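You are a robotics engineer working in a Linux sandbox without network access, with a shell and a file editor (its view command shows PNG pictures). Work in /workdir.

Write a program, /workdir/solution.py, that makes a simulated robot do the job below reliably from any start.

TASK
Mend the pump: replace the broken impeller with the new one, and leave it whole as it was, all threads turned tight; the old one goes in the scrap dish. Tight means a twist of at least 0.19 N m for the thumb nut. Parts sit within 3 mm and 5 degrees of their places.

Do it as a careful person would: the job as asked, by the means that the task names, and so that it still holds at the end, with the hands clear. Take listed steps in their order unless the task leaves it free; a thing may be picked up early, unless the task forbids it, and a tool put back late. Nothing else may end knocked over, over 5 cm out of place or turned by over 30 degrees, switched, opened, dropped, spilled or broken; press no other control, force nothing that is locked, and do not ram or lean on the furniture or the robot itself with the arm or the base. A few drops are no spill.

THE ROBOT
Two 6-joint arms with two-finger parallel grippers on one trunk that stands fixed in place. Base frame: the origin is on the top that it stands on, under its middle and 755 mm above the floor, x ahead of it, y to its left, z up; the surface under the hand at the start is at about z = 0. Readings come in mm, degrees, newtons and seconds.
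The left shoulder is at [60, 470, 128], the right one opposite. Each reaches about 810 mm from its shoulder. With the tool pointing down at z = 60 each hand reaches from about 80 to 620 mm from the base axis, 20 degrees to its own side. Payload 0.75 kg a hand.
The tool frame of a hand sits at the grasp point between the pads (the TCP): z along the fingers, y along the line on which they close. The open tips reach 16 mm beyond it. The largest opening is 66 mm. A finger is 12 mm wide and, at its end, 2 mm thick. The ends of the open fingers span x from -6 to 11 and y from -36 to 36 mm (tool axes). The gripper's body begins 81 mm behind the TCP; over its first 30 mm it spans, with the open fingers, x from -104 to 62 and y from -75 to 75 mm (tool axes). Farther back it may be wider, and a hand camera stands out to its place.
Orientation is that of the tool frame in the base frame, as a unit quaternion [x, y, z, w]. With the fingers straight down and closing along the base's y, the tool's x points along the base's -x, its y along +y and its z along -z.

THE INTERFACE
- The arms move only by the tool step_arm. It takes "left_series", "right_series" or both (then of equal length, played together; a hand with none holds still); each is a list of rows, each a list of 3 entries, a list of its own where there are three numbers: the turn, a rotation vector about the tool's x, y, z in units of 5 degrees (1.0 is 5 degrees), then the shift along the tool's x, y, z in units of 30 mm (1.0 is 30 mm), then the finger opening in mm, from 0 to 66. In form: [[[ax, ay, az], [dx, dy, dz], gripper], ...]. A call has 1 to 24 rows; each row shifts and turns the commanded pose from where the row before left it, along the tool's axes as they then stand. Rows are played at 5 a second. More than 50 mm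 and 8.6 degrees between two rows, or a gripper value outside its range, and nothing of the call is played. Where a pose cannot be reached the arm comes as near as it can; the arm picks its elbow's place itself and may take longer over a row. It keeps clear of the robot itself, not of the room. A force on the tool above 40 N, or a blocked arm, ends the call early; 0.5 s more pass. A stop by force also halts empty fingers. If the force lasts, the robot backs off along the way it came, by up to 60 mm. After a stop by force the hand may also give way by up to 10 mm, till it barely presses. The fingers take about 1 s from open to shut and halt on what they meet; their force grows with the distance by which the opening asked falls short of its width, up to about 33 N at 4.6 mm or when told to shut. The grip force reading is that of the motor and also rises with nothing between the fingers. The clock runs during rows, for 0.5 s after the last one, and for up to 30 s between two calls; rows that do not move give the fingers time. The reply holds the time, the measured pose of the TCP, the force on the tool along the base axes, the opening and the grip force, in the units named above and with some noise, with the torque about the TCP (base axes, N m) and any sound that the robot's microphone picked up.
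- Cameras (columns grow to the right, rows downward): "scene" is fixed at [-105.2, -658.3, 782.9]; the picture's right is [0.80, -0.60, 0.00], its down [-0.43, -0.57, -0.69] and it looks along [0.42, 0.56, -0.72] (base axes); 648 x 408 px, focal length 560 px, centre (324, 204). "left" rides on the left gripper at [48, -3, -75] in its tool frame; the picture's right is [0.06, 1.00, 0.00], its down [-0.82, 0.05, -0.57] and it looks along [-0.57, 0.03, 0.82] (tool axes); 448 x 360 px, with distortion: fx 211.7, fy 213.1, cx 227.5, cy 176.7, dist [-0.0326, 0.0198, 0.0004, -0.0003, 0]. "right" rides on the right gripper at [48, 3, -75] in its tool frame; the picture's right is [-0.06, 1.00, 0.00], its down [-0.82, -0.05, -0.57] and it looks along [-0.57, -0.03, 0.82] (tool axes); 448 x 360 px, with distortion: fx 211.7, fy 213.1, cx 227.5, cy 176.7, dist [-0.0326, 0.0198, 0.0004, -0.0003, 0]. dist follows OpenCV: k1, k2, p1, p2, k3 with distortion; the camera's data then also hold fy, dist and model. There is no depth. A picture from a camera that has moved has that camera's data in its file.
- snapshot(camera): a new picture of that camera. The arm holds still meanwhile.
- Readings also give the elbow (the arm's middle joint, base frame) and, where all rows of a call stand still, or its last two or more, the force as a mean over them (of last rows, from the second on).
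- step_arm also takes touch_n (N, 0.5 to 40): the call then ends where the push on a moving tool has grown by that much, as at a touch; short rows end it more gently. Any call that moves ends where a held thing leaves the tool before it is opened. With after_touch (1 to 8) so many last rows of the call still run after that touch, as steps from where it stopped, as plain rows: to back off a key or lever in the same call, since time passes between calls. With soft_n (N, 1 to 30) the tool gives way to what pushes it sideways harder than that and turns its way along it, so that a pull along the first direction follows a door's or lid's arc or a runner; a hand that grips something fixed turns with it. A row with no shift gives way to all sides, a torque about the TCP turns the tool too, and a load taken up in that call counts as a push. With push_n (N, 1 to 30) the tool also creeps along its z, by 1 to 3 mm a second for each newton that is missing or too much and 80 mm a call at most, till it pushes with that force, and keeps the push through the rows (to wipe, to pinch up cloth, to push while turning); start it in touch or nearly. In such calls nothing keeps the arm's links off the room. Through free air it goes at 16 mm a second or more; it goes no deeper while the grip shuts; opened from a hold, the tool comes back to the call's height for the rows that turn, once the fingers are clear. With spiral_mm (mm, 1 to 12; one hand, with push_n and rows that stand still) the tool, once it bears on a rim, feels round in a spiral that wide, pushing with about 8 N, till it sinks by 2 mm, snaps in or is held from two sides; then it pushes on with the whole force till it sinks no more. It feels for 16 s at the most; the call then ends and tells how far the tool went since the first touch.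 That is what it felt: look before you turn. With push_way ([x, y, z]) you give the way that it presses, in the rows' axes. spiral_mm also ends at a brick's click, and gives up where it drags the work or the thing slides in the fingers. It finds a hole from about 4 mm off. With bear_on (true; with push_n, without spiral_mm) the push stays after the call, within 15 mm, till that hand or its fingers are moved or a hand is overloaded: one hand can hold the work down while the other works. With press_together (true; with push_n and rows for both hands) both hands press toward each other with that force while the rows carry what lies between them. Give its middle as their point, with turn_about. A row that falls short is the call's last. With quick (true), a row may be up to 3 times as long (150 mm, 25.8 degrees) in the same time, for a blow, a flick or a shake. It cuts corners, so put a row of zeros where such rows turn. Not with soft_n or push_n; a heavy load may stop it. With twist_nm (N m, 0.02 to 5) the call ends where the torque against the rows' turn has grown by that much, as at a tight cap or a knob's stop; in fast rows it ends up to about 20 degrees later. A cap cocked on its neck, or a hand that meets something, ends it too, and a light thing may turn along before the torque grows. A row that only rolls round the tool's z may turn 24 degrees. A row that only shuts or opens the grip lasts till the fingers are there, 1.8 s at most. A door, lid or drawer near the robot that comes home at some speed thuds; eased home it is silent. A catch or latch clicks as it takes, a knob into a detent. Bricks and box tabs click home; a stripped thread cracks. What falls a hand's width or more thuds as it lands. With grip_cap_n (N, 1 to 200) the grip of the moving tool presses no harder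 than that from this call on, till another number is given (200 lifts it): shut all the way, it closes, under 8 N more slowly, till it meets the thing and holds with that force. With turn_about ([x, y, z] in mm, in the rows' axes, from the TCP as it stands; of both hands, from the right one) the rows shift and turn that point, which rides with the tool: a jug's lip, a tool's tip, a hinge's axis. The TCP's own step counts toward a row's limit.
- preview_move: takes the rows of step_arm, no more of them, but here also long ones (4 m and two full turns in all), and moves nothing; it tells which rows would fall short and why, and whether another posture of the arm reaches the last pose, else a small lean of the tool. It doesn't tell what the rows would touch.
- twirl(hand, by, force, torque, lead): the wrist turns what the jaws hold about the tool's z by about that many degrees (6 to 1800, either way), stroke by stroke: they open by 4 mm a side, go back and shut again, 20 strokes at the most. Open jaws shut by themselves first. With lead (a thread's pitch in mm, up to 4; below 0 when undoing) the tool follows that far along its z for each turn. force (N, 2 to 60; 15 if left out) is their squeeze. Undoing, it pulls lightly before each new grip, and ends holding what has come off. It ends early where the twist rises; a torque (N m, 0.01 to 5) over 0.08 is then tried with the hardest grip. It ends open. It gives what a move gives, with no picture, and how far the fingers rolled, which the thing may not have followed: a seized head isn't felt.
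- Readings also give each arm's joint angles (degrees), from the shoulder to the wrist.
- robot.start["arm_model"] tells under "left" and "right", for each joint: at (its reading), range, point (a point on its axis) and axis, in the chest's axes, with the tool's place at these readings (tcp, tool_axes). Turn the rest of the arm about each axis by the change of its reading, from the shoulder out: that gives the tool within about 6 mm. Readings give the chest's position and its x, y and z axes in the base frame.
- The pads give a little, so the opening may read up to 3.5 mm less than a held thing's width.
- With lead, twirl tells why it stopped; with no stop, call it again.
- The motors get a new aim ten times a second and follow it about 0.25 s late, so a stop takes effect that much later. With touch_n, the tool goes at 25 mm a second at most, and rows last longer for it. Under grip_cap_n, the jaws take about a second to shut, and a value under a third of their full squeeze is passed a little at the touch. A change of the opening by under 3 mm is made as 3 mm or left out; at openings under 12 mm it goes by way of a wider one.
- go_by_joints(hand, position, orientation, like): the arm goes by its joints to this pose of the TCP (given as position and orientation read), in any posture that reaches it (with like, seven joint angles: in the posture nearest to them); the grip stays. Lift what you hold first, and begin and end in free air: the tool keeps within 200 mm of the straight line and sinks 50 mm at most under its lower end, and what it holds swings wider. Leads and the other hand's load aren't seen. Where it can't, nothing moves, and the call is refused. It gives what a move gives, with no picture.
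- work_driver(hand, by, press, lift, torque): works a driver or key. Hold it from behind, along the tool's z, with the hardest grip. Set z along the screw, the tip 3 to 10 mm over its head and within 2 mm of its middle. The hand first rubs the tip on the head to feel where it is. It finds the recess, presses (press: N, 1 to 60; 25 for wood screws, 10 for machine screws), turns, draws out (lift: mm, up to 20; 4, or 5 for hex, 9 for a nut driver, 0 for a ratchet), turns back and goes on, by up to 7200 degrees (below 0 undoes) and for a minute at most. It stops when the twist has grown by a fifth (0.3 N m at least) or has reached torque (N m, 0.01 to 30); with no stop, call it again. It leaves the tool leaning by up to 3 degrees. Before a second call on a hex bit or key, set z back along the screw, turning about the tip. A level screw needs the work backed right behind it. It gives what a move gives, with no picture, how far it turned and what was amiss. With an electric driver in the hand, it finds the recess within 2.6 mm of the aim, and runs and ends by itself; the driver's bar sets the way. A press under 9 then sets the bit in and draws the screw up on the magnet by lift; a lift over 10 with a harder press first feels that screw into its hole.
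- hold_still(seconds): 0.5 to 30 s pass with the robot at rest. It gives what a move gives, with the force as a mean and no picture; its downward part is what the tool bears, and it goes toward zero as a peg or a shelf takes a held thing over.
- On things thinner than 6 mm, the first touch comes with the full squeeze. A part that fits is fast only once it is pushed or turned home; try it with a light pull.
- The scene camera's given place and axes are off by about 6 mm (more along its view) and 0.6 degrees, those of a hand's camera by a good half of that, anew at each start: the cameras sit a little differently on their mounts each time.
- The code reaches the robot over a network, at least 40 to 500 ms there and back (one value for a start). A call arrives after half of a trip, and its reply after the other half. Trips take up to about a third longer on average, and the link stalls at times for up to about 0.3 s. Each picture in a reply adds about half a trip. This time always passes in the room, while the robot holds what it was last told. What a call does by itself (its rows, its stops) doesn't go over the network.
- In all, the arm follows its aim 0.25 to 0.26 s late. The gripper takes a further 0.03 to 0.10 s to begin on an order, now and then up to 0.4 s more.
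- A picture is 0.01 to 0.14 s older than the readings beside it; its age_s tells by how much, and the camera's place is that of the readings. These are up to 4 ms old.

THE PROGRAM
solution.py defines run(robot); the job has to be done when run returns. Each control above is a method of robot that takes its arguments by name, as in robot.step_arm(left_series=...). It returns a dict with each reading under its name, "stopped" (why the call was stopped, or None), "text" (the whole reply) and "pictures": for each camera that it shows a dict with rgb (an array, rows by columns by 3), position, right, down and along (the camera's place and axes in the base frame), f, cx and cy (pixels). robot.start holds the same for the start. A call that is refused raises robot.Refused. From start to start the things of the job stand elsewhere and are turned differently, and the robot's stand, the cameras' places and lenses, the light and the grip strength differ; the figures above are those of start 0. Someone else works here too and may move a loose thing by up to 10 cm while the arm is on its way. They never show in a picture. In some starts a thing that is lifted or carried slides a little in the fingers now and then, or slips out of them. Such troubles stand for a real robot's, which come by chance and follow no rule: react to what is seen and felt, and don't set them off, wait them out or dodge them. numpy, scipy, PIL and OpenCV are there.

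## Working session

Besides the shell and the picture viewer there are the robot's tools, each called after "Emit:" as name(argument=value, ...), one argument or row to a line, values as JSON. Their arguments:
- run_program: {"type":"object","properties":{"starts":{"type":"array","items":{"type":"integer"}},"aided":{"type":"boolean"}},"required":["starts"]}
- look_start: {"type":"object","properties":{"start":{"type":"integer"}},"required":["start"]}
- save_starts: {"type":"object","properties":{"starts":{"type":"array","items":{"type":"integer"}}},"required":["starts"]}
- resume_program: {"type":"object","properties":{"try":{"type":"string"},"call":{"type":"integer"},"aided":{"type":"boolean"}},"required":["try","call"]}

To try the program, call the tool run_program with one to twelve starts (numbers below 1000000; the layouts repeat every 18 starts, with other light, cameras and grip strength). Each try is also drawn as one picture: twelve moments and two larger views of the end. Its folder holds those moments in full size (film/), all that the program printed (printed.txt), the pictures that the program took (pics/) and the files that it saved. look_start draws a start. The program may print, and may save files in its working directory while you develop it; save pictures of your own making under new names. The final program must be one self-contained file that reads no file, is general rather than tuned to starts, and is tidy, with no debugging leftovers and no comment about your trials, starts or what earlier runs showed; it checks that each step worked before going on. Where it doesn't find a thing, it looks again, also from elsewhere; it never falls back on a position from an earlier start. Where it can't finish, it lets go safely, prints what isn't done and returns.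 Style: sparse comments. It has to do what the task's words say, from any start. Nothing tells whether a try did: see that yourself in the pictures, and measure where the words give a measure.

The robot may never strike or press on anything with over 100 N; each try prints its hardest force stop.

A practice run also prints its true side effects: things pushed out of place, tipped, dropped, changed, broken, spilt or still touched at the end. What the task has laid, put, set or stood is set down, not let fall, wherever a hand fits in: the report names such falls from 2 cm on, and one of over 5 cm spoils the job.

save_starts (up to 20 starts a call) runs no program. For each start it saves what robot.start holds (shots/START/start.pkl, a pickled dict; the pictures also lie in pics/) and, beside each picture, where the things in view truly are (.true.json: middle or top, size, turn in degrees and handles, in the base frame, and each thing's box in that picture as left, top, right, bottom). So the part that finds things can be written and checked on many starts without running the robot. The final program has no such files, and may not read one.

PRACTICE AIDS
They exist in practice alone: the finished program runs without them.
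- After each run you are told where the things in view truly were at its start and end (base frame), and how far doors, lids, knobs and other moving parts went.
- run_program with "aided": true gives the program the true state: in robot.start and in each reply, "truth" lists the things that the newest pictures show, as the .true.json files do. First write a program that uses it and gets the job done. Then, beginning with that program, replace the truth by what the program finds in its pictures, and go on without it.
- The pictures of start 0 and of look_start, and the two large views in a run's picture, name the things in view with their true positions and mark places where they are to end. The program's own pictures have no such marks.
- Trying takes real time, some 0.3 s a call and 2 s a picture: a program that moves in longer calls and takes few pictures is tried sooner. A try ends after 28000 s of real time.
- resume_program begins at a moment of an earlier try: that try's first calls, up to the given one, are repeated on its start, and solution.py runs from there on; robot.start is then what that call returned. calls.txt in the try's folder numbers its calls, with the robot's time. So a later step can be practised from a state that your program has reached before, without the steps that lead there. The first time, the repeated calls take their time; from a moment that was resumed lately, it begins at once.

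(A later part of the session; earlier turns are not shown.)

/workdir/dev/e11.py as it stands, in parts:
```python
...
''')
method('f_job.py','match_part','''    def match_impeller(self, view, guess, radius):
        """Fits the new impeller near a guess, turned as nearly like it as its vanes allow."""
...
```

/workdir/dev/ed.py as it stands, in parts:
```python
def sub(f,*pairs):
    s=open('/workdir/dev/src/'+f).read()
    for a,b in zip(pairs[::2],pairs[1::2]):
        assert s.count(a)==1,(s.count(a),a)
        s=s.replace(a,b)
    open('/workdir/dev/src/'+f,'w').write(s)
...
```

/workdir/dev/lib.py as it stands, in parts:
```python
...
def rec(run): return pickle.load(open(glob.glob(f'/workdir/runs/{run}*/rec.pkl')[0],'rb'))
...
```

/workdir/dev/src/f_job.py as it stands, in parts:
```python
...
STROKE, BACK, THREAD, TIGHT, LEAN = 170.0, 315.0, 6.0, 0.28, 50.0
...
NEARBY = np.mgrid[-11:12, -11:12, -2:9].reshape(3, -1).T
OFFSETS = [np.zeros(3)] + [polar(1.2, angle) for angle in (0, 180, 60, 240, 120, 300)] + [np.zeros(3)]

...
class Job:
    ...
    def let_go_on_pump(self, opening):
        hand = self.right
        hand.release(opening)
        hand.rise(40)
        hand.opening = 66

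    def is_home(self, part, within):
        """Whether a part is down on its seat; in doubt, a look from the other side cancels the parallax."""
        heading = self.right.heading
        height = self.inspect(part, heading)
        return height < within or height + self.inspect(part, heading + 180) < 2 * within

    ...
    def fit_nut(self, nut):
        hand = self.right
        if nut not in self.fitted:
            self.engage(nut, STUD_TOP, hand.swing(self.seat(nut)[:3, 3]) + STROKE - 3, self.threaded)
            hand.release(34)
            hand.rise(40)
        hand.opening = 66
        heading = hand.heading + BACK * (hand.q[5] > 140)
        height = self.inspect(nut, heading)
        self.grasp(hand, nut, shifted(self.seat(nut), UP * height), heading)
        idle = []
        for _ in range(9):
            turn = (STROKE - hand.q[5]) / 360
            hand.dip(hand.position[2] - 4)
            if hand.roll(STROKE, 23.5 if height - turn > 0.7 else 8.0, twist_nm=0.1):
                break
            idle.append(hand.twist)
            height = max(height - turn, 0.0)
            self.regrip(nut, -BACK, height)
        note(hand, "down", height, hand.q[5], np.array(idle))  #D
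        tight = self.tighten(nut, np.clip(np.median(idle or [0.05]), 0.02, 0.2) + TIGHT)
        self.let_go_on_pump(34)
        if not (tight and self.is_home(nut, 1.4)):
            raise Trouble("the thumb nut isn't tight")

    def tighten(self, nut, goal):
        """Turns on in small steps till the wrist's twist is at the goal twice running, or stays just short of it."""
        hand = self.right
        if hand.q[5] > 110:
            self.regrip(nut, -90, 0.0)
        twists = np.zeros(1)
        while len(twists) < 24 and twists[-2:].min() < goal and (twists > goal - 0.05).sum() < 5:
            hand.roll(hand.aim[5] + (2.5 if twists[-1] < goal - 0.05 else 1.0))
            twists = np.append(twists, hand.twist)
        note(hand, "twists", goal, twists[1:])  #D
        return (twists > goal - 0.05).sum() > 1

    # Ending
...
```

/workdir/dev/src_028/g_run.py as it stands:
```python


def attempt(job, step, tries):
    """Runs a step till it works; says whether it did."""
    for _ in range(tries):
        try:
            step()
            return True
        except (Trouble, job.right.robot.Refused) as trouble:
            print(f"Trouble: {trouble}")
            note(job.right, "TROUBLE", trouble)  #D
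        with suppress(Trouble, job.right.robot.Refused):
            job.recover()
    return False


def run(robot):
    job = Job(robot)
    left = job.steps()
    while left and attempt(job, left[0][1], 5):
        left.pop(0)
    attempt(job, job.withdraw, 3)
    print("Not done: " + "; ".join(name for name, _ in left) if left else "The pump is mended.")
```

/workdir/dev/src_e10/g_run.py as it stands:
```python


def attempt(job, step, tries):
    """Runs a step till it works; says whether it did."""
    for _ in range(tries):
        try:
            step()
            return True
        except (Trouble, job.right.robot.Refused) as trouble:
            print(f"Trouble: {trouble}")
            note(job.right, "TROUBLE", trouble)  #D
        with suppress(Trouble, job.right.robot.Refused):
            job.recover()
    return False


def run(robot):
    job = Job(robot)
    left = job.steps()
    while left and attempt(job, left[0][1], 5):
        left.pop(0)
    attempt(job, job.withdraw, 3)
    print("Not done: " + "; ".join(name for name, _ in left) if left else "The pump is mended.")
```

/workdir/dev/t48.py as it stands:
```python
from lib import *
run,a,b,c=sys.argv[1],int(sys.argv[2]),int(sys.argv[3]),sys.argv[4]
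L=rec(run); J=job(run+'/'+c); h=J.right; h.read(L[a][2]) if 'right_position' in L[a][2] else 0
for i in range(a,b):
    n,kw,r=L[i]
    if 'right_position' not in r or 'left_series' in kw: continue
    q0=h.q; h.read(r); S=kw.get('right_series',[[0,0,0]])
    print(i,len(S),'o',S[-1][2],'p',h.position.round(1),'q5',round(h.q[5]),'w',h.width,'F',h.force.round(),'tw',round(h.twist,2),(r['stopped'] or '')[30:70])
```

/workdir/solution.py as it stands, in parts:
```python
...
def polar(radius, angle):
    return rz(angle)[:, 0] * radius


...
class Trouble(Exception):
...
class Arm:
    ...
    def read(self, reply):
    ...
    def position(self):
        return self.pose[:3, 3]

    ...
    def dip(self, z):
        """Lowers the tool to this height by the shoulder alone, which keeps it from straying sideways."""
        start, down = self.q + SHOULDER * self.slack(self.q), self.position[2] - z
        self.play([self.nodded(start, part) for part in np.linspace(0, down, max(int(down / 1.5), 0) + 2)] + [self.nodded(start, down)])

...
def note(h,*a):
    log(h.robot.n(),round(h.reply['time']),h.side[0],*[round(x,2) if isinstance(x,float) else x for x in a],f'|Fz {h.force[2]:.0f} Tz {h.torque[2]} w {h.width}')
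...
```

```bash
cd /workdir/dev; grep -H "STOP.*force" ../runs/028_*/log.txt | cut -c9-60; grep -h "passed its limit" ../runs/028_*/calls.txt | cut -c1-400 | head; python3 t48.py 028_start208 800 812 14; python3 - <<'E'
from lib import *
for r in (202,203,208,210):
    L=rec(f'028_start{r}')
    for i,(n,kw,x) in enumerate(L):
        if x.get('stopped') and 'force' in x['stopped'][:70]: print(r,i,x['stopped'][:420])
E
```

```text
028_start202/log.txt:370 623 r STOP stopped in row 1
028_start203/log.txt:629 1026 r STOP stopped in row 
028_start208/log.txt:806 1452 r STOP stopped in row 
028_start210/log.txt:545 868 r STOP stopped in row 1
800 6 o 0.0 p [ 298.8 -171.4  138.8] q5 -165 w 22.1 F [0. 3. 8.] tw -0.02 
801 4 o 0.0 p [ 299.1 -169.8  128.6] q5 -165 w 22.1 F [2. 1. 6.] tw 0.01 
802 2 o 0.0 p [ 298.9 -170.2  128.3] q5 -165 w 22.1 F [-2. -4. -3.] tw -0.06 
803 2 o 0.0 p [ 298.8 -170.1  128.4] q5 -165 w 22.1 F [ 6.  8. -3.] tw 0.04 
804 2 o 0.0 p [ 298.9 -170.3  129.3] q5 -165 w 22.1 F [10. 13. -1.] tw 0.04 
805 8 o 0.0 p [ 299.1 -170.1  126.1] q5 -165 w 22.1 F [-7. -8.  9.] tw -0.0 
806 15 o 0.0 p [ 298.7 -168.8  124.9] q5 -164 w 22.1 F [-2. -2. -4.] tw -0.06  the force on the tool passed its limit 
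807 1 o 0.0 p [ 298.9 -169.   124.9] q5 -164 w 22.1 F [-2. -4. -3.] tw -0.07 
808 4 o 0.0 p [ 299.1 -169.   129.5] q5 -164 w 22.1 F [ -0.   0. -10.] tw -0.0 
810 1 o 0.0 p [ 299.7 -169.   130.8] q5 -170 w 22.1 F [ 4.  5. -6.] tw -0.08 
811 5 o 0.0 p [ 299.6 -169.3  141.4] q5 -170 w 22.1 F [  0.   0. -10.] tw -0.0 
202 370 stopped in row 1 (right hand): the force on the tool passed its limit at 40 N (the readings are from after the stop); the commanded pose is now the measured one
203 629 stopped in row 1 (right hand): the force on the tool passed its limit at 40 N (the readings are from after the stop); the commanded pose is now the measured one
208 806 stopped in row 2 (right hand): the force on the tool passed its limit at 40 N (the readings are from after the stop); the commanded pose is now the measured one
210 545 stopped in row 14 (right hand): the force on the tool passed its limit at 40 N (the readings are from after the stop); the commanded pose is now the measured one
```

```bash
cd /workdir/dev; echo 202; python3 t48.py 028_start202 364 374 7; echo 203; python3 t48.py 028_start203 622 633 12; echo 210; python3 t48.py 028_start210 538 549 12; grep -E "^(36[0-9]|37[0-5]) " ../runs/028_start202/log.txt | cut -c1-140;  grep -E "^(62[0-9]|63[0-5]) " ../runs/028_start203/log.txt | cut -c1-140; grep -E "^(53[0-9]|54[0-9]|55[0-9]) " ../runs/028_start210/log.txt | cut -c1-170
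```

```text
202
366 1 o 0 p [ 386.9 -145.5  165.1] q5 1 w 66.1 F [-4. -3. -3.] tw -0.03 
367 6 o 36.0 p [ 399.1 -132.8  106.6] q5 8 w 36.1 F [3. 4. 5.] tw 0.0 
368 3 o 36.0 p [ 400.  -133.3   97.8] q5 8 w 36.1 F [3. 3. 5.] tw -0.04 
369 5 o 36.0 p [ 400.2 -133.1   78.5] q5 8 w 36.1 F [3. 3. 6.] tw 0.02 
370 1 o 0.0 p [ 399.9 -133.1   80.7] q5 8 w 18.2 F [-6. -7. -2.] tw -0.01  the force on the tool passed its limit 
371 10 o 0.0 p [ 400.3 -132.9  111.4] q5 8 w 15.1 F [-1. -0. -8.] tw 0.03 
373 1 o 0 p [ 400.4 -132.6  111.9] q5 8 w 15.1 F [-3. -2. -3.] tw -0.01 
203
622 2 o 34.0 p [456.1 -82.5 116.2] q5 20 w 34.1 F [25. 24.  5.] tw -0.01 
623 2 o 34.0 p [454.6 -83.4 115.3] q5 20 w 34.1 F [24. 23.  4.] tw 0.07 
624 2 o 34.0 p [454.9 -82.9 118.1] q5 20 w 34.1 F [14. 12. -1.] tw 0.02 
625 1 o 0.0 p [456.  -83.5 119.7] q5 20 w 22.3 F [19. 17.  0.] tw 0.0 
626 1 o 0.0 p [456.  -83.5 119.7] q5 22 w 22.1 F [25. 22.  6.] tw 0.17 
627 1 o 0.0 p [455.1 -84.2 120.6] q5 24 w 22.1 F [-16. -17. -10.] tw 0.28 
628 1 o 0.0 p [454.8 -84.1 122.2] q5 25 w 22.1 F [-24. -26. -19.] tw 0.24 
629 1 o 0.0 p [454.7 -84.2 122.7] q5 26 w 22.1 F [-1. -0. -2.] tw -0.19  the force on the tool passed its limit 
630 1 o 0.0 p [455.3 -83.7 121.8] q5 26 w 22.1 F [11.  9.  1.] tw 0.36 
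631 1 o 0.0 p [456.  -84.7 121.5] q5 27 w 22.1 F [ -9. -10.  -8.] tw 0.3 
632 1 o 0.0 p [456.2 -85.  121.3] q5 28 w 22.1 F [ 7.  6. -0.] tw 0.4 
210
538 24 o 0.0 p [ 357.6 -164.7  163.8] q5 -142 w 22.1 F [-11. -12.  -5.] tw -0.03 
539 6 o 0.0 p [ 354.8 -125.4  163. ] q5 -162 w 22.1 F [-12. -15.  -6.] tw -0.03 
541 1 o 0 p [ 354.3 -124.9  163.4] q5 -161 w 22.1 F [1. 2. 0.] tw -0.01 
542 5 o 0.0 p [ 388.3 -107.2  141.3] q5 -163 w 22.1 F [2. 4. 6.] tw 0.01 
543 5 o 0.0 p [ 387.6 -106.4  132.9] q5 -163 w 22.1 F [8. 7. 3.] tw 0.01 
544 9 o 0.0 p [ 387.8 -105.8  126.7] q5 -163 w 22.1 F [-6. -7.  5.] tw 0.02 
545 15 o 0.0 p [ 386.6 -105.7  124.5] q5 93 w 22.4 F [-5. -4. -6.] tw -0.03 : the force on the tool passed its limit
546 1 o 0.0 p [ 386.6 -105.7  124.6] q5 93 w 22.4 F [-5. -4. -4.] tw -0.04 
547 4 o 0.0 p [ 386.1 -106.3  129.6] q5 93 w 22.4 F [-2. -2. -8.] tw -0.02 
362 612 r dish [-2.5 0.] |Fz -1 Tz -0.03 w 66.1
364 616 r pump 361 0.86 [0.05 0.13 -0.12 0.03 0 0.02] |Fz -6 Tz 0.04 w 66.1
364 616 r over seat broken impeller 45 0.79 0.35 |Fz -6 Tz 0.04 w 66.1
370 623 r STOP stopped in row 1 (right hand): the force on the tool passed its limit at 40 N (the reading |Fz -2 Tz -0.01 w 18.2
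370 623 r take broken impeller [3.26 0.1 22.39] |Fz -2 Tz -0.01 w 18.2
372 626 r parted broken impeller 191 0.88 30.56 0.19 |Fz -8 Tz 0.03 w 15.1
375 631 r in hand broken impeller 45 0.79 [0.5 0.2 0 0 0 -0.1] 55 1.0 [-0.4 0.5 1.5 -0.9 -0.4 -0.] |Fz 0 Tz 0.0 w 15.1
629 1026 r STOP stopped in row 1 (right hand): the force on the tool passed its limit at 40 N (the reading |Fz -2 Tz -0.17 w 22.1
633 1029 r twists 0.32 [0.17 0.28 0.24 -0.19 0.36 0.3 0.4 0.4] |Fz 3 Tz 0.42 w 22.1
540 859 r pump 303 0.94 [-0.08 0.03 -0.08 -0.08 0.12 0.22] |Fz -6 Tz -0.02 w 22.1
540 859 r in hand thumb nut 40 0.55 [0.3 -0.8 -0.6 -0.1 0.2 -0.] 63 0.88 [-1.6 -1. 1.9 0.3 -0.3 0.] |Fz -6 Tz -0.02 w 22.1
544 865 r dipped thumb nut [0 0.] [0.42 0.45 -0.65 -0.17 0.04] |Fz 5 Tz 0.03 w 22.1
545 868 r STOP stopped in row 14 (right hand): the force on the tool passed its limit at 40 N (the readin |Fz -6 Tz -0.03 w 22.4
548 870 r parted thumb nut 173 0.7 5.06 0.19 |Fz -8 Tz 0.0 w 22.4
548 870 r started -2.87 False |Fz -8 Tz 0.0 w 22.4
553 878 r pump 292 0.91 [0.5 1.3 -0.41 0.04 0.08 0.95] |Fz 4 Tz -0.02 w 22.4
553 878 r in hand thumb nut 41 0.55 [0.1 -0.2 0.8 0 -0.1 -0.] 54 0.75 [2.3 0.1 -2. 0.1 -0.6 -0.] |Fz 4 Tz -0.02 w 22.4
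556 883 r dipped thumb nut [1.2 0.] [-0.99 0.89 -1.14 -0.15 0.25] |Fz 2 Tz 0.01 w 22.4
```

```bash
cd /workdir; cat dev/main3.py | head -40; for r in runs/027_*; do echo == $r; grep -E "LOST|TROUBLE|housing|plans|pinch|lay|seen| at |DONE|GAVE|Trace" $r/log.txt | grep -v "over seat" | cut -d'|' -f1 | cut -c1-170 | head -22; done
```

```text
def run(robot):
    robot=Rec(robot); rng=np.random.default_rng(int(abs(robot.start['right_position'][0])*10)+UPTO); due=[0]
    plain=Hand.send
    def send(self,rows,aim,**o):
        if self.load and len(rows)>3 and not o and self.load not in job.fitted and due[0]>0 and np.abs(np.array([r[1] for r in rows])).sum()>.3:
            due[0]-=len(rows)
            if due[0]<=0:
                k=len(rows)+due[0]-1; w=min(self.width+14,66.); z=[[0,0,0],[0,0,0]]
                Arm.send(self,rows[:k]+[[r[0],r[1],w] for r in rows[k:k+2]]+[z+[w],z+[0.]],aim); self.aim,self.adrift=self.q,True
                self.lost,self.load=self.load,None; raise Trouble(f'the {self.lost.name} was DROPPED')
        return plain(self,rows,aim,**o)
    Hand.send=send
    try:
        job=back(robot,FROM) if FROM else Job(robot); first=int(FROM.split('/')[1]) if FROM else 0
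        for k in (0,2,3,4,5,11,5,11):
            name,step=job.steps()[k]
            if first<=k:
                keep(job,k); due[0]=int(rng.integers(14,36) if k==5 else rng.integers(10,40)) if k in (5,11) else 0
                if not attempt(job,step,4): log('GAVE UP',name); break
        else:
            keep(job,k+1); log('DONE')
        due[0]=0; attempt(job,job.withdraw,3)
    except Exception:
        log(traceback.format_exc()); print('failed')
    finally:
        robot.dump()
PDROP=0.25
== runs/027_start124
=== CHECKPOINT 5 call 266 time 485.5 take the housing off
274 499 r take housing [3.03 -0.24 65.27] 
276 501 r parted housing 75 0.91 24.12 0.1 
277 505 r park housing [305. -495. 0.] 
278 509 r TROUBLE the housing was DROPPED 
279 509 r LOST [319.8 -357.3 154.2] mot 327 -117 52 -61 0; imp 246 131 16 95 0; hou 321 -284 34 -98 0; cap 327 -117 83 -61 0; nut 359 -309 8 -60 0; nut 344 -369 8 -70 0; 
292 534 r housing False 
311 585 r housing (array([327.24, -288.62, 0.13]), 0.3929276218466335) 
311 585 r found housing 622 0.94 [0.11 0 0.01 0.] [327.35 -288.63 0.14] 
316 598 r take housing [2.98 -0.4 64.57] 
317 600 r park housing [305. -495. 0.] 
319 603 r in hand housing 279 0.86 [0 0.7 -0.4 0 0.1 -0.1] 279 0.86 [0 0.7 -0.9 0 0 -0.1] 
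=== CHECKPOINT 11 call 325 time 614.3 fit the housing
334 632 r housing (array([304.68, -496.59, -0.02]), 0.48469267591525955) 
334 632 r found housing 634 0.95 [0.12 -0.04 0.03 0.] [304.8 -496.63 0.01] 
339 645 r take housing [3.15 -0.45 64.56] 
341 653 r TROUBLE the housing was DROPPED 
342 653 r LOST [284.79 -61.87 192.09] mot 327 -117 52 -61 0; imp 246 131 16 95 0; hou 290 -279 34 123 128; cap 327 -117 83 -61 0; nut 359 -309 8 -60 0; nut 344 -369 8 -70
351 671 r housing False 
369 720 r housing False 
378 747 r housing False 
387 776 r housing False 
== runs/027_start125
=== CHECKPOINT 5 call 252 time 428.6 take the housing off
260 441 r take housing [2.83 -0.37 66.03] 
262 443 r parted housing 85 0.88 23.7 0.73 
263 446 r park housing [390 -555. 0.] 
264 451 r TROUBLE the housing was DROPPED 
265 451 r LOST [370.5 -393.92 154.05] mot 337 -140 52 -119 0; imp 309 132 16 74 0; hou 452 -265 35 -3 140; cap 337 -140 83 -119 0; nut 398 -395 8 -121 0; nut 358 -439 8 -
278 473 r housing False 
297 521 r housing (array([447.96, -265.44, 31.48]), 40.11700062249875) 
297 521 r plans 75 2.62 
297 521 r pinch housing 40.12 [436.39 -228.93 84.78] axis [0 0 -1.] [32.62 21.12 88.94 -1.82 68.86 -77.65] 
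304 532 r seen 102.53 [0 0 0.] 
306 537 r at [0.16 0.48 -1.07 0.13 0.04 0.13] 
307 538 r take housing [38.82 0.39 52.14] 
310 546 r TROUBLE the housing couldn't be gripped 
329 588 r housing False 
339 612 r housing False 
351 647 r housing False 
360 672 r housing False 
380 720 r housing (array([448.06, -265.37, 31.15]), 40.05648424810235) 
380 720 r plans 75 2.6 
380 720 r pinch housing 40.06 [436.47 -228.92 84.48] axis [0 0 -1.] [32.62 21.15 88.95 -1.82 68.82 -77.71] 
387 732 r seen 114.62 [0 0 0.7] 
== runs/027_start126
=== CHECKPOINT 5 call 247 time 382.3 take the housing off
255 394 r take housing [3.29 0.74 64.74] 
257 396 r parted housing 73 0.96 24.2 0.59 
258 398 r park housing [290 -530 0.] 
260 404 r in hand housing 288 0.91 [1.2 1. -0.3 0 0.4 0.1] 283 0.89 [1.2 1.2 -0.9 -0.2 0.3 0.1] 
261 406 r TROUBLE the housing was DROPPED 
262 406 r LOST [292.41 -531.8 94.56] mot 233 -110 52 -78 0; imp 304 140 16 155 0; hou 326 -545 34 -125 0; cap 233 -110 83 -78 0; nut 395 -366 8 -74 0; nut 348 -259 8 -99 
275 427 r housing (array([321.96, -549.74, -0.79]), 0.5949756607361245) 
275 427 r found housing 624 0.97 [0.19 -0.1 0.02 0.01] [322.15 -549.84 -0.76] 
280 438 r take housing [3.1 0.33 64.95] 
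281 439 r park housing [290 -530 0.] 
283 441 r in hand housing 294 0.91 [-0.9 0.9 -0.3 0 0.1 -0.1] 283 0.89 [-0.9 1.1 -0.9 -0.1 0 -0.1] 
=== CHECKPOINT 11 call 290 time 451.0 fit the housing
298 466 r housing (array([290.46, -530.47, -0.53]), 0.4301510827768427) 
298 466 r found housing 623 0.94 [0.12 -0.02 0.02 0.] [290.58 -530.5 -0.52] 
303 477 r take housing [2.96 0.51 64.99] 
306 486 r TROUBLE the housing was DROPPED 
307 486 r LOST [203.29 -39.92 192.71] mot 233 -110 52 -78 0; imp 305 141 16 156 0; hou 239 124 44 141 90; cap 233 -110 83 -78 0; nut 348 -259 8 -99 0; imp 233 -110 66 -78
316 500 r housing False 
335 544 r housing False 
344 566 r housing False 
353 589 r housing False 
== runs/027_start127
=== CHECKPOINT 5 call 248 time 467.6 take the housing off
256 482 r take housing [2.68 -0.57 64.56] 
258 484 r parted housing 64 0.97 22.75 1.01 
259 488 r park housing [295. -485. 0.] 
260 493 r TROUBLE the housing was DROPPED 
261 493 r LOST [309.75 -390.39 136.31] mot 359 -94 52 -82 0; imp 292 149 16 -147 0; hou 342 -339 45 -78 18; cap 359 -94 83 -82 0; nut 380 -321 8 -62 0; nut 356 -380 8 -71
274 518 r housing False 
292 568 r housing (array([328.67, -338.43, 13.31]), 18.317569633305915) 
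292 568 r plans 180 1.58 
292 568 r pinch housing 18.32 [335.02 -318.97 76.57] axis [0 0 -1.] [28.77 -1.02 122.01 -3.63 55.46 -42.16] 
299 582 r seen 200.71 [0 -0.7 1.4] 
301 587 r at [-0.16 -0.51 0.47 -0.14 0.18 -0.28] 
302 589 r take housing [19.71 -0.8 63.8] 
304 595 r lay housing 0 0.11 lean -18 heading -100.0 [295. -485. 0.] 5.61 119 
323 635 r housing (array([298.51, -485.04, 2.02]), 0.1077309769326378) 
323 635 r found housing 635 0.94 [0.04 0 0 0.] [298.55 -485.04 2.02] 
328 652 r take housing [3.14 -0.32 66.31] 
330 656 r TROUBLE the housing couldn't be gripped 
342 676 r housing False 
360 727 r housing (array([232.09, -468.72, 1.64]), 0.20473262495282127) 
360 727 r found housing 638 0.93 [0.05 0.06 0 -0.01] [232.14 -468.67 1.64] 
370 751 r take housing [3.67 0.49 67.28] 
```

```bash
cd /workdir/dev; cat src/c_vision.py; python3 -m pyflakes --version; python3 -m pylint --version
```

```text
TABLE, BLACK, WHITE, BRASS, STEEL, YELLOW, HOLE, BLUE, RED, PLATE, TRAY, TAN = range(12)
COLOURS = np.array([[150, 85, 50], [50, 47, 45], [195, 190, 178], [175, 125, 35], [150, 148, 142],
                    [190, 150, 30], [60, 50, 40], [35, 60, 140], [170, 45, 30], [200, 200, 200],
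                    [120, 155, 180], [130, 95, 55]], float)
FINGER = np.array([[8.4, 0.2, 17.5], [-1.4, -0.2, 16.0], [-18.4, 4.7, -30.0], [17.3, 23.0, -30.0]])


class Solid:
    """An upright cylinder (size is a radius) or box (size is a pair of half widths) of a part."""

    def __init__(self, size, low, high, colour, edges="", at=np.eye(4)):
        self.size, self.low, self.high = size, low, high
        self.colour, self.edges, self.at = colour, edges, at
        self.round = np.isscalar(size)

    def moved(self, T):
        return Solid(self.size, self.low, self.high, self.colour, self.edges, T @ self.at)

    def depth(self, rays):
        """Where rays from the origin enter it."""
        eye = -self.at[:3, :3].T @ self.at[:3, 3]
        d = rays @ self.at[:3, :3]
        d = np.where(np.abs(d) < 1e-9, 1e-9, d)
        ends = [(np.array([[self.low], [self.high]]) - eye[2]) / d[:, 2]]
        if self.round:
            a, b = d[:, 0] ** 2 + d[:, 1] ** 2, d[:, :2] @ eye[:2]
            root = np.sqrt(np.maximum(b * b - a * (eye[:2] @ eye[:2] - self.size ** 2), 0))
            ends.append(np.array([-b - root, -b + root]) / a)
        else:
            ends += [(np.array([[-h], [h]]) - eye[k]) / d[:, k] for k, h in enumerate(self.size)]
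        enter, leave = np.min(ends, 1).max(0), np.max(ends, 1).min(0)
        return np.where((enter < leave) & (enter > 0), enter, np.inf)

    def outline(self, step, edges):
        """Points and tangents on its top (t), bottom (b) and side (s) edges, seen from the origin."""
        eye = -self.at[:3, :3].T @ self.at[:3, 3]
        step *= np.linalg.norm(eye - UP * self.high)
        levels = [z for z, key in ((self.low, "b"), (self.high, "t")) if key in edges]
        points, tangents, lines = [np.zeros((0, 3))], [np.zeros((0, 3))], []
        if self.round:
            a = np.linspace(0, 2 * np.pi, int(np.clip(6.3 * self.size / step, 12, 160)), endpoint=False)
            for z in levels:
                points.append(np.c_[np.cos(a), np.sin(a), 0 * a] * self.size + UP * z)
                tangents.append(np.c_[-np.sin(a), np.cos(a), 0 * a])
            half = np.degrees(np.arccos(min(1.0, self.size / np.hypot(*eye[:2]))))
            corners = [polar(self.size, bearing(eye) + s * half) for s in (-1, 1) if half > 10]
        else:
            corners = np.array([[-1, -1, 0], [1, -1, 0], [1, 1, 0], [-1, 1, 0]]) * [*self.size, 0]
            lines = [(corners[k - 1] + UP * z, corners[k] + UP * z) for k in range(4) for z in levels]
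        if "s" in edges:
            lines += [(c + UP * self.low, c + UP * self.high) for c in corners]
        for a, b in lines:
            seen = np.linalg.norm(np.cross(b - a, unit((a + b) / 2 - eye)))
            n = int(np.clip(seen / step, 1, 80))
            points.append(a + (np.arange(n)[:, None] + 0.5) / n * (b - a))
            tangents.append(np.tile(unit(b - a), (n, 1)))
        return apply(self.at, np.vstack(points)), np.vstack(tangents) @ self.at[:3, :3].T


def placed(solids, T):
    return [solid.moved(T) for solid in solids]


def cast(solids, rays, backdrop=TABLE):
    depths = np.array([solid.depth(rays) for solid in solids] + [np.full(len(rays), 1e6)])
    return depths.min(0), np.array([s.colour for s in solids] + [backdrop])[depths.argmin(0)]


def tone(rgb):
    """Brightness and two colour contrasts, on a log scale."""
    r, g, b = np.moveaxis(np.log(rgb + 20.0), -1, 0)
    return np.stack([(r + g + b) / 6, r - b, 2 * g - r - b], -1)


def ramp(x, none, full):
    return np.clip((x - none) / (full - none), 0, 1)


def likeness(rgb):
    """How much each pixel looks like each colour, from 0 to 1."""
    rgb = cv2.GaussianBlur(rgb, (0, 0), 0.7)
    _, warm, green = np.moveaxis(tone(rgb), -1, 0)
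    hue, chroma, light = np.degrees(np.arctan2(green, warm)), np.hypot(warm, green), rgb.max(2)
    table = ramp(hue, -28, -22) * ramp(hue, 8, 3) * ramp(chroma, 0.2, 0.3)
    wood = np.median(np.r_[hue[table > 0.5], np.full(5000, -9.0)])
    return {TABLE: table,
            BLACK: ramp(light, 180, 110) * ramp(chroma, 0.45, 0.3),
            WHITE: ramp(light, 80, 120) * ramp(chroma, 0.6, 0.4) * ramp(warm, -0.08, 0.02),
            BRASS: ramp(hue, 10, 18) * ramp(hue, 80, 65) * ramp(chroma, 0.35, 0.6),
            TAN: ramp(hue - wood, 3, 11) * ramp(hue, 35, 25) * ramp(chroma, 0.3, 0.45),
            RED: ramp(hue, -20, -27) * ramp(green, -0.2, -0.35) * (warm > 0),
            BLUE: ramp(warm, -0.25, -0.55),
            TRAY: ramp(warm, 0.02, -0.06) * ramp(light, 45, 65)}


class View:
    """A picture with its camera."""

    def __init__(self, picture):
        self.rgb = np.asarray(picture["rgb"], np.float32)
        axes = np.column_stack([picture["right"], picture["down"], picture["along"]])
        self.stated = frame(picture["position"], rot(rotvec(axes)))
        self.pose = self.stated
        self.focal = np.array([picture["f"], picture.get("fy", picture["f"])])
        self.centre = np.array([picture["cx"], picture["cy"]]) - 0.5
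        self.lens = picture.get("dist", np.zeros(5))
        self.size = np.array(self.rgb.shape[1::-1])
        self.hidden = np.zeros(self.rgb.shape[:2], bool)

    @cached_property
    def grain(self):
        """Each pixel's edge as a complex number: twice its direction, and its clearness from 0 to 1."""
        image = np.log(self.rgb + 20)
        slope = ndimage.gaussian_filter(image, (0.8, 0.8, 0), (0, 1, 0)) + 1j * ndimage.gaussian_filter(image, (0.8, 0.8, 0), (1, 0, 0))
        return (slope ** 2).sum(2) / ((np.abs(slope) ** 2).sum(2) + 0.01)

    @cached_property
    def likeness(self):
        return likeness(self.rgb)

    def plan(self, colour, cells, z=0.0):
        """The likeness to a colour at a map's cells on a level; NaN where they aren't seen."""
        points = apply(inv(self.pose), cells + UP * z)
        pixels = self.pixels(points)
        seen = self.shows(pixels) & (points[..., 2] > 0.55 * np.linalg.norm(points, axis=-1))
        return np.where(seen, self.sample(pixels, self.likeness[colour])[..., 0], np.nan)

    def backdrop(self, part, pose):
        """The colour, other than its own, that prevails around a part."""
        ring = np.array([pose[:3, 3] + polar(part.radius + 5, angle) for angle in range(0, 360, 15)])
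        return max({TABLE, TRAY, RED, BLACK, WHITE} - {part.colour}, key=lambda colour: np.nansum(self.plan(colour, ring)))

    def distort(self, xy):
        k1, k2, p1, p2, k3 = self.lens
        x, y = xy[..., 0], xy[..., 1]
        r = np.minimum(x * x + y * y, 3.0)
        gain = 1 + r * (k1 + r * (k2 + r * k3))
        return np.stack([x * gain + 2 * p1 * x * y + p2 * (r + 2 * x * x),
                         y * gain + 2 * p2 * x * y + p1 * (r + 2 * y * y)], -1)

    def pixels(self, points):
        """Projects points given in the camera's frame."""
        return self.distort(points[..., :2] / np.maximum(points[..., 2:], 1.0)) * self.focal + self.centre

    def project(self, points):
        return self.pixels(apply(inv(self.pose), points))

    def rays(self, pixels):
        seen = (np.asarray(pixels, float) - self.centre) / self.focal
        xy = seen
        for _ in range(5):
            xy = xy + seen - self.distort(xy)
        return np.concatenate([xy, np.ones_like(xy[..., :1])], -1)

    def on_level(self, pixels, z):
        d = self.rays(pixels) @ self.pose[:3, :3].T
        return self.pose[:3, 3] + d * (z - self.pose[2, 3]) / np.minimum(d[..., 2:], -0.02)

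    def sample(self, pixels, image=None):
        image = np.atleast_3d(self.rgb if image is None else image)
        where = [pixels[..., 1], pixels[..., 0]]
        return np.stack([ndimage.map_coordinates(image[..., k], where, order=1, mode="nearest")
                         for k in range(image.shape[2])], -1)

    def inside(self, pixels, border=4):
        return np.all((pixels > border) & (pixels < self.size - 1 - border), -1)

    def shows(self, pixels):
        x, y = np.moveaxis(np.clip(pixels, 0, self.size - 1).astype(int), -1, 0)
        return self.inside(pixels) & ~self.hidden[y, x]

    def hide_fingers(self, mount, width, margin=3):
        front, inner, heel, outer = FINGER
        heel, shoulder = inner + 1.6 * (heel - inner), front + 0.75 * (outer - front)
        corners = np.array([front, inner, heel, heel + [0, 90, 0], shoulder + [0, 90, 0], shoulder, front])
        rim = np.vstack([np.linspace(a, b, 8) for a, b in zip(corners, corners[1:])]) + [0, width / 2, 0]
        mask = np.zeros(self.rgb.shape[:2], np.uint8)
        for side in (-1, 1):
            cv2.fillPoly(mask, [self.pixels(apply(inv(mount), rim * [1, side, 1])).round().astype(np.int32)], 1)
        self.hidden = ndimage.binary_dilation(mask, iterations=margin)

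    def behind(self, solids, level):
        """This view without the pixels in which the solids stand out above a level."""
        view, rays = copy(self), self.rays(np.indices(self.size).T.reshape(-1, 2))
        depth = cast(placed(solids, inv(self.pose)), rays)[0]
        covered = (depth < 1e5) & (apply(self.pose, rays * depth[:, None])[:, 2] > level)
        view.hidden = self.hidden | ndimage.binary_dilation(covered.reshape(self.hidden.shape), iterations=3)
        return view

    def find_edges(self, pixels, normals, before, after, reach):
        """Looks along the normals for the step between two colours: places and weights."""
        offsets = np.arange(-reach - 3, reach + 3.01, 0.5)
        line = pixels[:, None] + offsets[:, None] * normals[:, None]
        along = normals[:, None, ::-1] * [-0.9, 0.9]
        colour = (self.sample(line - along) + self.sample(line) + self.sample(line + along)) / 3
        level = np.einsum("nkc,nc->nk", tone(colour), unit(tone(COLOURS[after]) - tone(COLOURS[before])))
        rise = level[:, 8:-4] - level[:, 4:-8]
        rows = np.arange(len(pixels))
        index = (rise * np.exp(-0.6 * (offsets[6:-6] / reach) ** 2)).argmax(1)
        strength, index = rise[rows, index], index + 6
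        for _ in range(2):
            window = colour[rows[:, None], np.clip(index[:, None] + np.arange(-4, 5), 0, len(offsets) - 1)]
            step = window[:, -1] - window[:, 0]
            slope = np.maximum(np.einsum("nkc,nc->nk", np.diff(window, axis=1), unit(step)), 0) ** 2
            offset = offsets[index] + slope @ (np.arange(8) / 2 - 1.75) / (slope.sum(1) + 1e-9)
            index = np.clip(np.round(2 * (offset - offsets[0])).astype(int), 0, len(offsets) - 1)
        weight = np.clip((strength - 0.03) / 0.1, 0, 1) * np.clip(np.linalg.norm(step, axis=1) / 30, 0, 1)
        return pixels + offset[:, None] * normals, weight

    def normals(self, points, tangents):
        return unit(self.pixels(points + 0.1 * tangents) - self.pixels(points))[:, ::-1] * [1, -1]

    def contour(self, solids, around, backdrop, clear=2.5):
        """Visible edge points of solids in the camera's frame, with the colours on either side."""
        points, tangents = map(np.vstack, zip(*[s.outline(2.2 / self.focal[0], s.edges) for s in solids if s.edges]))
        keep = (points[:, 2] > 20) & self.shows(self.pixels(points))
        points, tangents = points[keep], tangents[keep]
        scene = solids + around
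        keep = cast(scene, points / points[:, 2:])[0] > points[:, 2] - 0.5
        points, normals = points[keep], self.normals(points[keep], tangents[keep])
        probes = self.pixels(points) + np.array([-clear, -0.3, 0.3, clear])[:, None, None] * normals
        far, before, after, beyond = cast(scene, self.rays(probes).reshape(-1, 3), backdrop)[1].reshape(4, -1)
        keep = (far == before) & (after == beyond) & (COLOURS[before] != COLOURS[after]).any(1)
        return points[keep], normals[keep], before[keep], after[keep]


class Fit:
    """Moves a part's pose, within a spread, till its outline lies on the edges in the views."""

    def __init__(self, views, solids, guess, spread, around=(), backdrop=TABLE, reaches=(8, 5, 3, 2, 2), clear=2.5):
        self.pose, self.score, self.count, self.marks = guess, 0.0, 0, []
        self.information = np.zeros((6, 6))
        prior = np.diag(1 / np.array(spread, float) ** 2)
        for reach in reaches:
            self.marks = []
            for view in views:
                T = inv(view.pose) @ self.pose
                points, normals, before, after = view.contour(
                    placed(solids, T), placed(around, inv(view.pose)), backdrop, clear)
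                if len(points):
                    found, weight = view.find_edges(view.pixels(points), normals, before, after, reach)
                    self.marks.append((view, apply(inv(T), points), normals, found, weight))
            if not self.marks:
                return
            weight = np.concatenate([mark[4] for mark in self.marks])
            for _ in range(4):
                misses = self.misses(self.pose)
                J = np.column_stack([(self.misses(self.pose @ nudge(0.02 * e)) - misses) / 0.02 for e in np.eye(6)])
                w = weight / (1 + (4 * misses / reach) ** 2) / (0.4 * reach) ** 2
                self.information = J.T @ (w[:, None] * J)
                away = gap(inv(guess) @ self.pose, np.eye(4))
                self.pose = self.pose @ nudge(-np.linalg.solve(self.information + prior, J.T @ (w * misses) + prior @ away))
        self.good = weight * (np.abs(self.misses(self.pose)) < 1.0)
        self.count, self.score = self.good.sum(), self.good.mean()

    def misses(self, pose):
        return np.concatenate([((view.project(apply(pose, points)) - found) * normals).sum(1)
                               for view, points, normals, found, _ in self.marks])


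def grid(centre, radius, step):
    span = np.arange(-radius, radius + step / 2, step)
    return np.stack(np.meshgrid(centre[0] + span, centre[1] + span, [0.0], indexing="ij"), -1)[:, :, 0]


def search(views, marks, guess, radius, turn=0.0, count=3):
    """The places within radius and turn of a guess where the marks' colours match best."""
    step, margin = 2.0 if radius < 100 else 3.0, 48
    cells = grid(guess[:3, 3], radius + margin * step, step)
    plans = {}
    for colour, z in {(colour, point[2]) for colour, point, _ in marks}:
        seen = np.array([view.plan(colour, cells, guess[2, 3] + z) for view in views])
        mean = np.nan_to_num(seen[0], nan=0.3) if len(views) == 1 else np.nansum(seen, 0) / np.maximum(np.isfinite(seen).sum(0), 2)
        plans[colour, z] = ndimage.gaussian_filter(mean, 0.8)
    yaws = bearing(guess[:2, 0]) + np.arange(-turn, turn + 1, 5.0)
    cells = cells[margin:-margin, margin:-margin]
    scores = np.zeros((len(yaws), len(cells), len(cells)), np.float32)
    for score, R in zip(scores, map(rz, yaws)):
        for colour, point, weight in marks:
            i, j = margin + np.round(R @ point / step).astype(int)[:2]
            score += weight * plans[colour, point[2]][i:i + len(cells), j:j + len(cells)]
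    scores /= sum(weight for *_, weight in marks if weight > 0)
    found = []
    for _ in range(count):
        k, i, j = np.unravel_index(scores.argmax(), scores.shape)
        found.append((float(scores[k, i, j]), frame(cells[i, j] + UP * guess[2, 3], rz(yaws[k]))))
        near = np.linalg.norm(cells - cells[i, j], axis=-1) < 15
        scores[(np.abs(wrap(yaws - yaws[k])) < 30)[:, None, None] & near] = -1
    return found


def finger_outline(view, mount):
    """Points on the fingers' outline in the tool's frame, and their outward normals in the picture."""
    front, inner, heel, outer = FINGER + [0, view.width / 2, 0]
    points, tangents = [], []
    for side in (-1, 1):
        for a, b, first, last, n in ((front, inner, 0.2, 0.8, 8), (inner, heel, 0.05, 0.95, 24), (outer, front, 0.4, 0.92, 16)):
            points.append((a + np.linspace(first, last, n)[:, None] * (b - a)) * [1, side, 1])
            tangents.append(np.tile(unit(a - b) * [side, 1, side], (n, 1)))
    points = np.vstack(points)
    return points, view.normals(apply(inv(mount), points), np.vstack(tangents) @ mount[:3, :3])
python3.13: No module named pyflakes
python3.13: No module named pylint
```

```bash
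cd /workdir; sed -n '645,652p' runs/029_start208/calls.txt | cut -c1-260; cat runs/029_start208/printed.txt | head; ls runs/029_start208/pics | head -3; ls runs/029_start208/film
```

```text
645 1138.7 s step_arm
646 1139.7 s step_arm
647 1140.7 s step_arm
648 1141.6 s step_arm
649 1142.6 s step_arm
650 1143.5 s step_arm
651 1144.5 s step_arm
652 1145.7 s step_arm
580_right.json
580_right.png
582_right.json
00_0s.png
01_54s.png
02_102s.png
03_146s.png
04_234s.png
05_363s.png
06_562s.png
07_740s.png
08_911s.png
09_1066s.png
10_1316s.png
11_1565s.png
```

View /workdir/runs/029_start208/film.png

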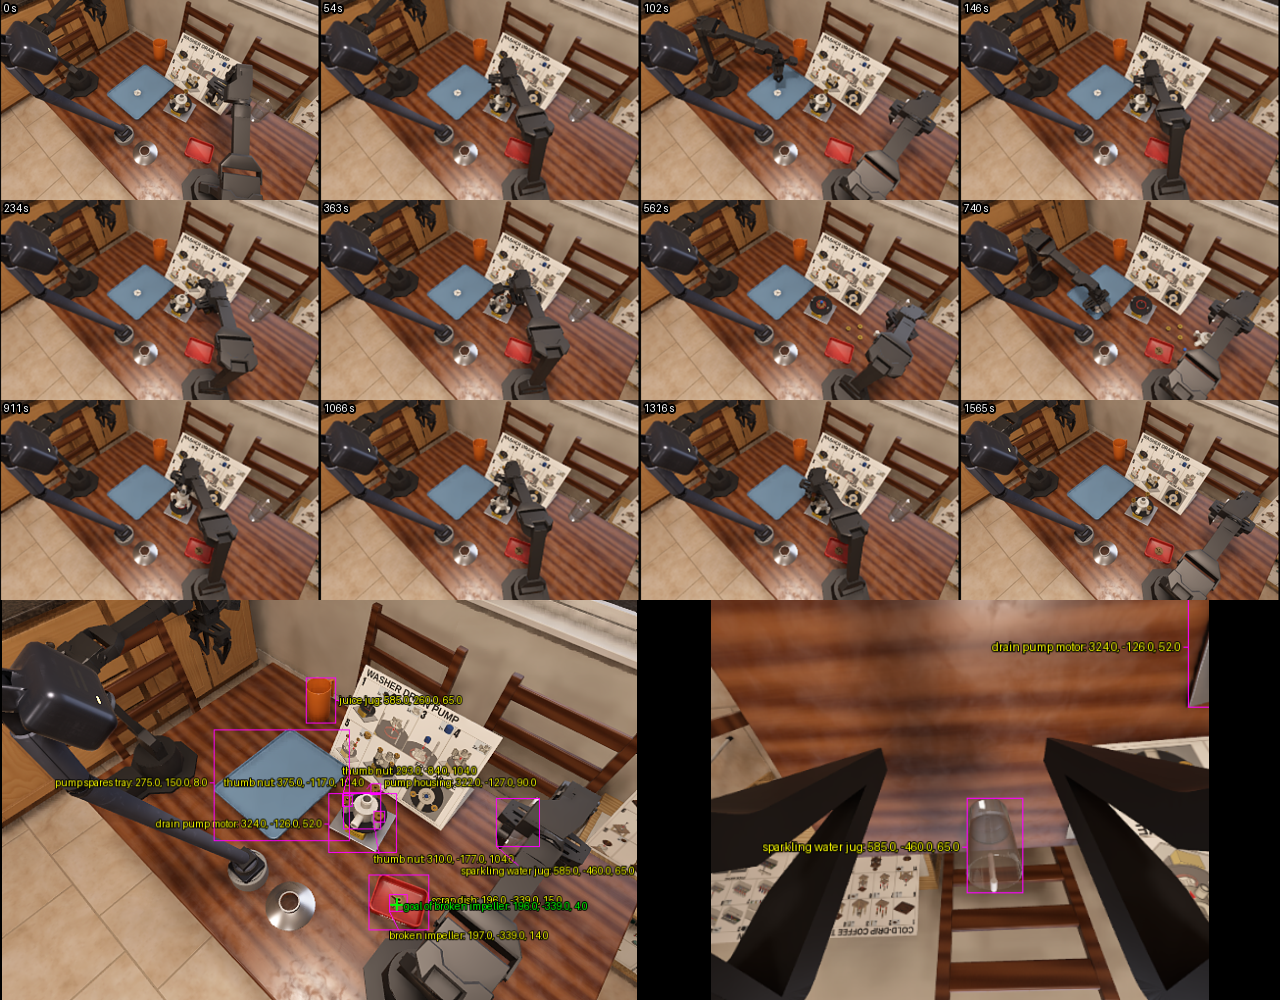

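```bash
cd /workdir/dev; cat > e12.py <<'E'
from ed import *
sub('f_job.py',
 "polar(1.2, angle) for angle in (0, 180, 60, 240, 120, 300)", "polar(1.6, angle) for angle in (0, 180, 300, 120, 60, 240)",
 "            hand.dip(hand.position[2] - 4)\n", "            hand.dip(hand.position[2] - 4)  # or the thread would draw the pump up\n",
 """        tight = self.tighten(nut, np.clip(np.median(idle or [0.05]), 0.02, 0.2) + TIGHT)
        self.let_go_on_pump(34)
        if not (tight and self.is_home(nut, 1.4)):
            raise Trouble("the thumb nut isn't tight")
""", """        friction = np.clip(np.median(idle or [0.05]), 0.02, 0.2)
        twist = self.tighten(nut, friction + TIGHT) - friction
        self.let_go_on_pump(34)
        if twist <= TIGHT - 0.05 or not self.is_home(nut, 1.4):
            raise Trouble("the thumb nut isn't tight")
        print(f"A thumb nut is tight at {twist:.2f} N m.")
""",
 '''"""Turns on in small steps till the wrist's twist is at the goal twice running, or stays just short of it."""''',
 '''"""Turns on in small steps till the wrist's twist stays at or near the goal; returns the twist that was read twice."""''',
 "        return (twists > goal - 0.05).sum() > 1\n", "        return np.sort(twists)[-2]\n")
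sub('g_run.py',
 "        except (Trouble, job.right.robot.Refused) as trouble:", "        except Exception as trouble:",
 """            note(job.right, "TROUBLE", trouble)  #D
""", """            note(job.right, "TROUBLE", trouble, "" if isinstance(trouble, Trouble) else traceback.format_exc())  #D
""",
 "suppress(Trouble, job.right.robot.Refused)", "suppress(Exception)")
E
python3 e12.py; cat > fin.sh <<'E'
#!/bin/bash
cd /workdir/dev; cat src/[a-y]_*.py | sed '/#D$/d' > ../solution.py; python3 -m py_compile ../solution.py; rm -rf ../__pycache__
E
chmod +x fin.sh; for f in src/*.py; do echo $f $(head -c 20 $f | od -c | head -1) ... $(tail -c 4 $f | od -c | head -1); done; ./fin.sh; cat > unused.py <<'E'
import ast,re,collections
s=open('/workdir/solution.py').read(); t=ast.parse(s)
loads=collections.Counter(); stores=set()
for n in ast.walk(t):
    if isinstance(n,ast.Name): (loads.update([n.id]) if isinstance(n.ctx,ast.Load) else stores.add(n.id))
    elif isinstance(n,ast.Attribute): (loads.update([n.attr]) if isinstance(n.ctx,ast.Load) else stores.add(n.attr))
    elif isinstance(n,(ast.FunctionDef,ast.ClassDef)): stores.add(n.name)
    elif isinstance(n,ast.alias): stores.add(n.asname or n.name)
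print('never read',sorted(stores-set(loads)))
import builtins
args={a.arg for n in ast.walk(t) if isinstance(n,ast.arguments) for a in n.args+n.kwonlyargs+[x for x in (n.vararg,n.kwarg) if x]}
print('undefined',{n.id for n in ast.walk(t) if isinstance(n,ast.Name)}-stores-args-set(dir(builtins)))
for f in ast.walk(t):
    if isinstance(f,ast.FunctionDef):
        L={n.id for n in ast.walk(f) if isinstance(n,ast.Name) and isinstance(n.ctx,ast.Load)}
        S={n.id for n in ast.walk(f) if isinstance(n,ast.Name) and isinstance(n.ctx,ast.Store)}|{a.arg for a in f.args.args}
        if S-L-{'_','self'}: print(f.name,S-L-{'_','self'})
print(len(s.split('\n')),'lines; longest',max(map(len,s.split('\n'))),'; over 140:',sum(len(l)>140 for l in s.split('\n')),'; docstrings',s.count('"""')//2,'; comments',len(re.findall(r'#',s)))
E
python3 unused.py; grep -nE "open\(|pickle|note\(|truth|print\(" ../solution.py
```

```text
src/a_math.py 0000000 f r o m c o n t e x t l i b ... 0000000 W N ) \n
src/b_arm.py 0000000 J O I N T S = [ 0 , 1 , ... 0000000 l s e \n
src/c_vision.py 0000000 T A B L E , B L A C K , W H ... 0000000 3 ] ) \n
src/d_parts.py 0000000 S T U D _ A N G L E S = ( 0 ... 0000000 0 ] ) \n
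src/e_hand.py 0000000 C E L L = 5 . 0 \n C E L L S ... 0000000 a r k \n
src/f_job.py 0000000 R E S T I N G , S U R V E Y _ ... 0000000 n d ) \n
src/g_run.py 0000000 \n \n d e f a t t e m p t ( j o ... 0000000 . " ) \n
never read ['_', 'run', 'squeeze']
undefined {'trouble'}
search {'score'}
settle {'k'}
lay {'miss'}
threaded {'level'}
1813 lines; longest 146 ; over 140: 9 ; docstrings 93 ; comments 7
1746:        print(f"A thumb nut is tight at {twist:.2f} N m.")
1800:            print(f"Trouble: {trouble}")
1812:    print("Not done: " + "; ".join(name for name, _ in left) if left else "The pump is mended.")
```

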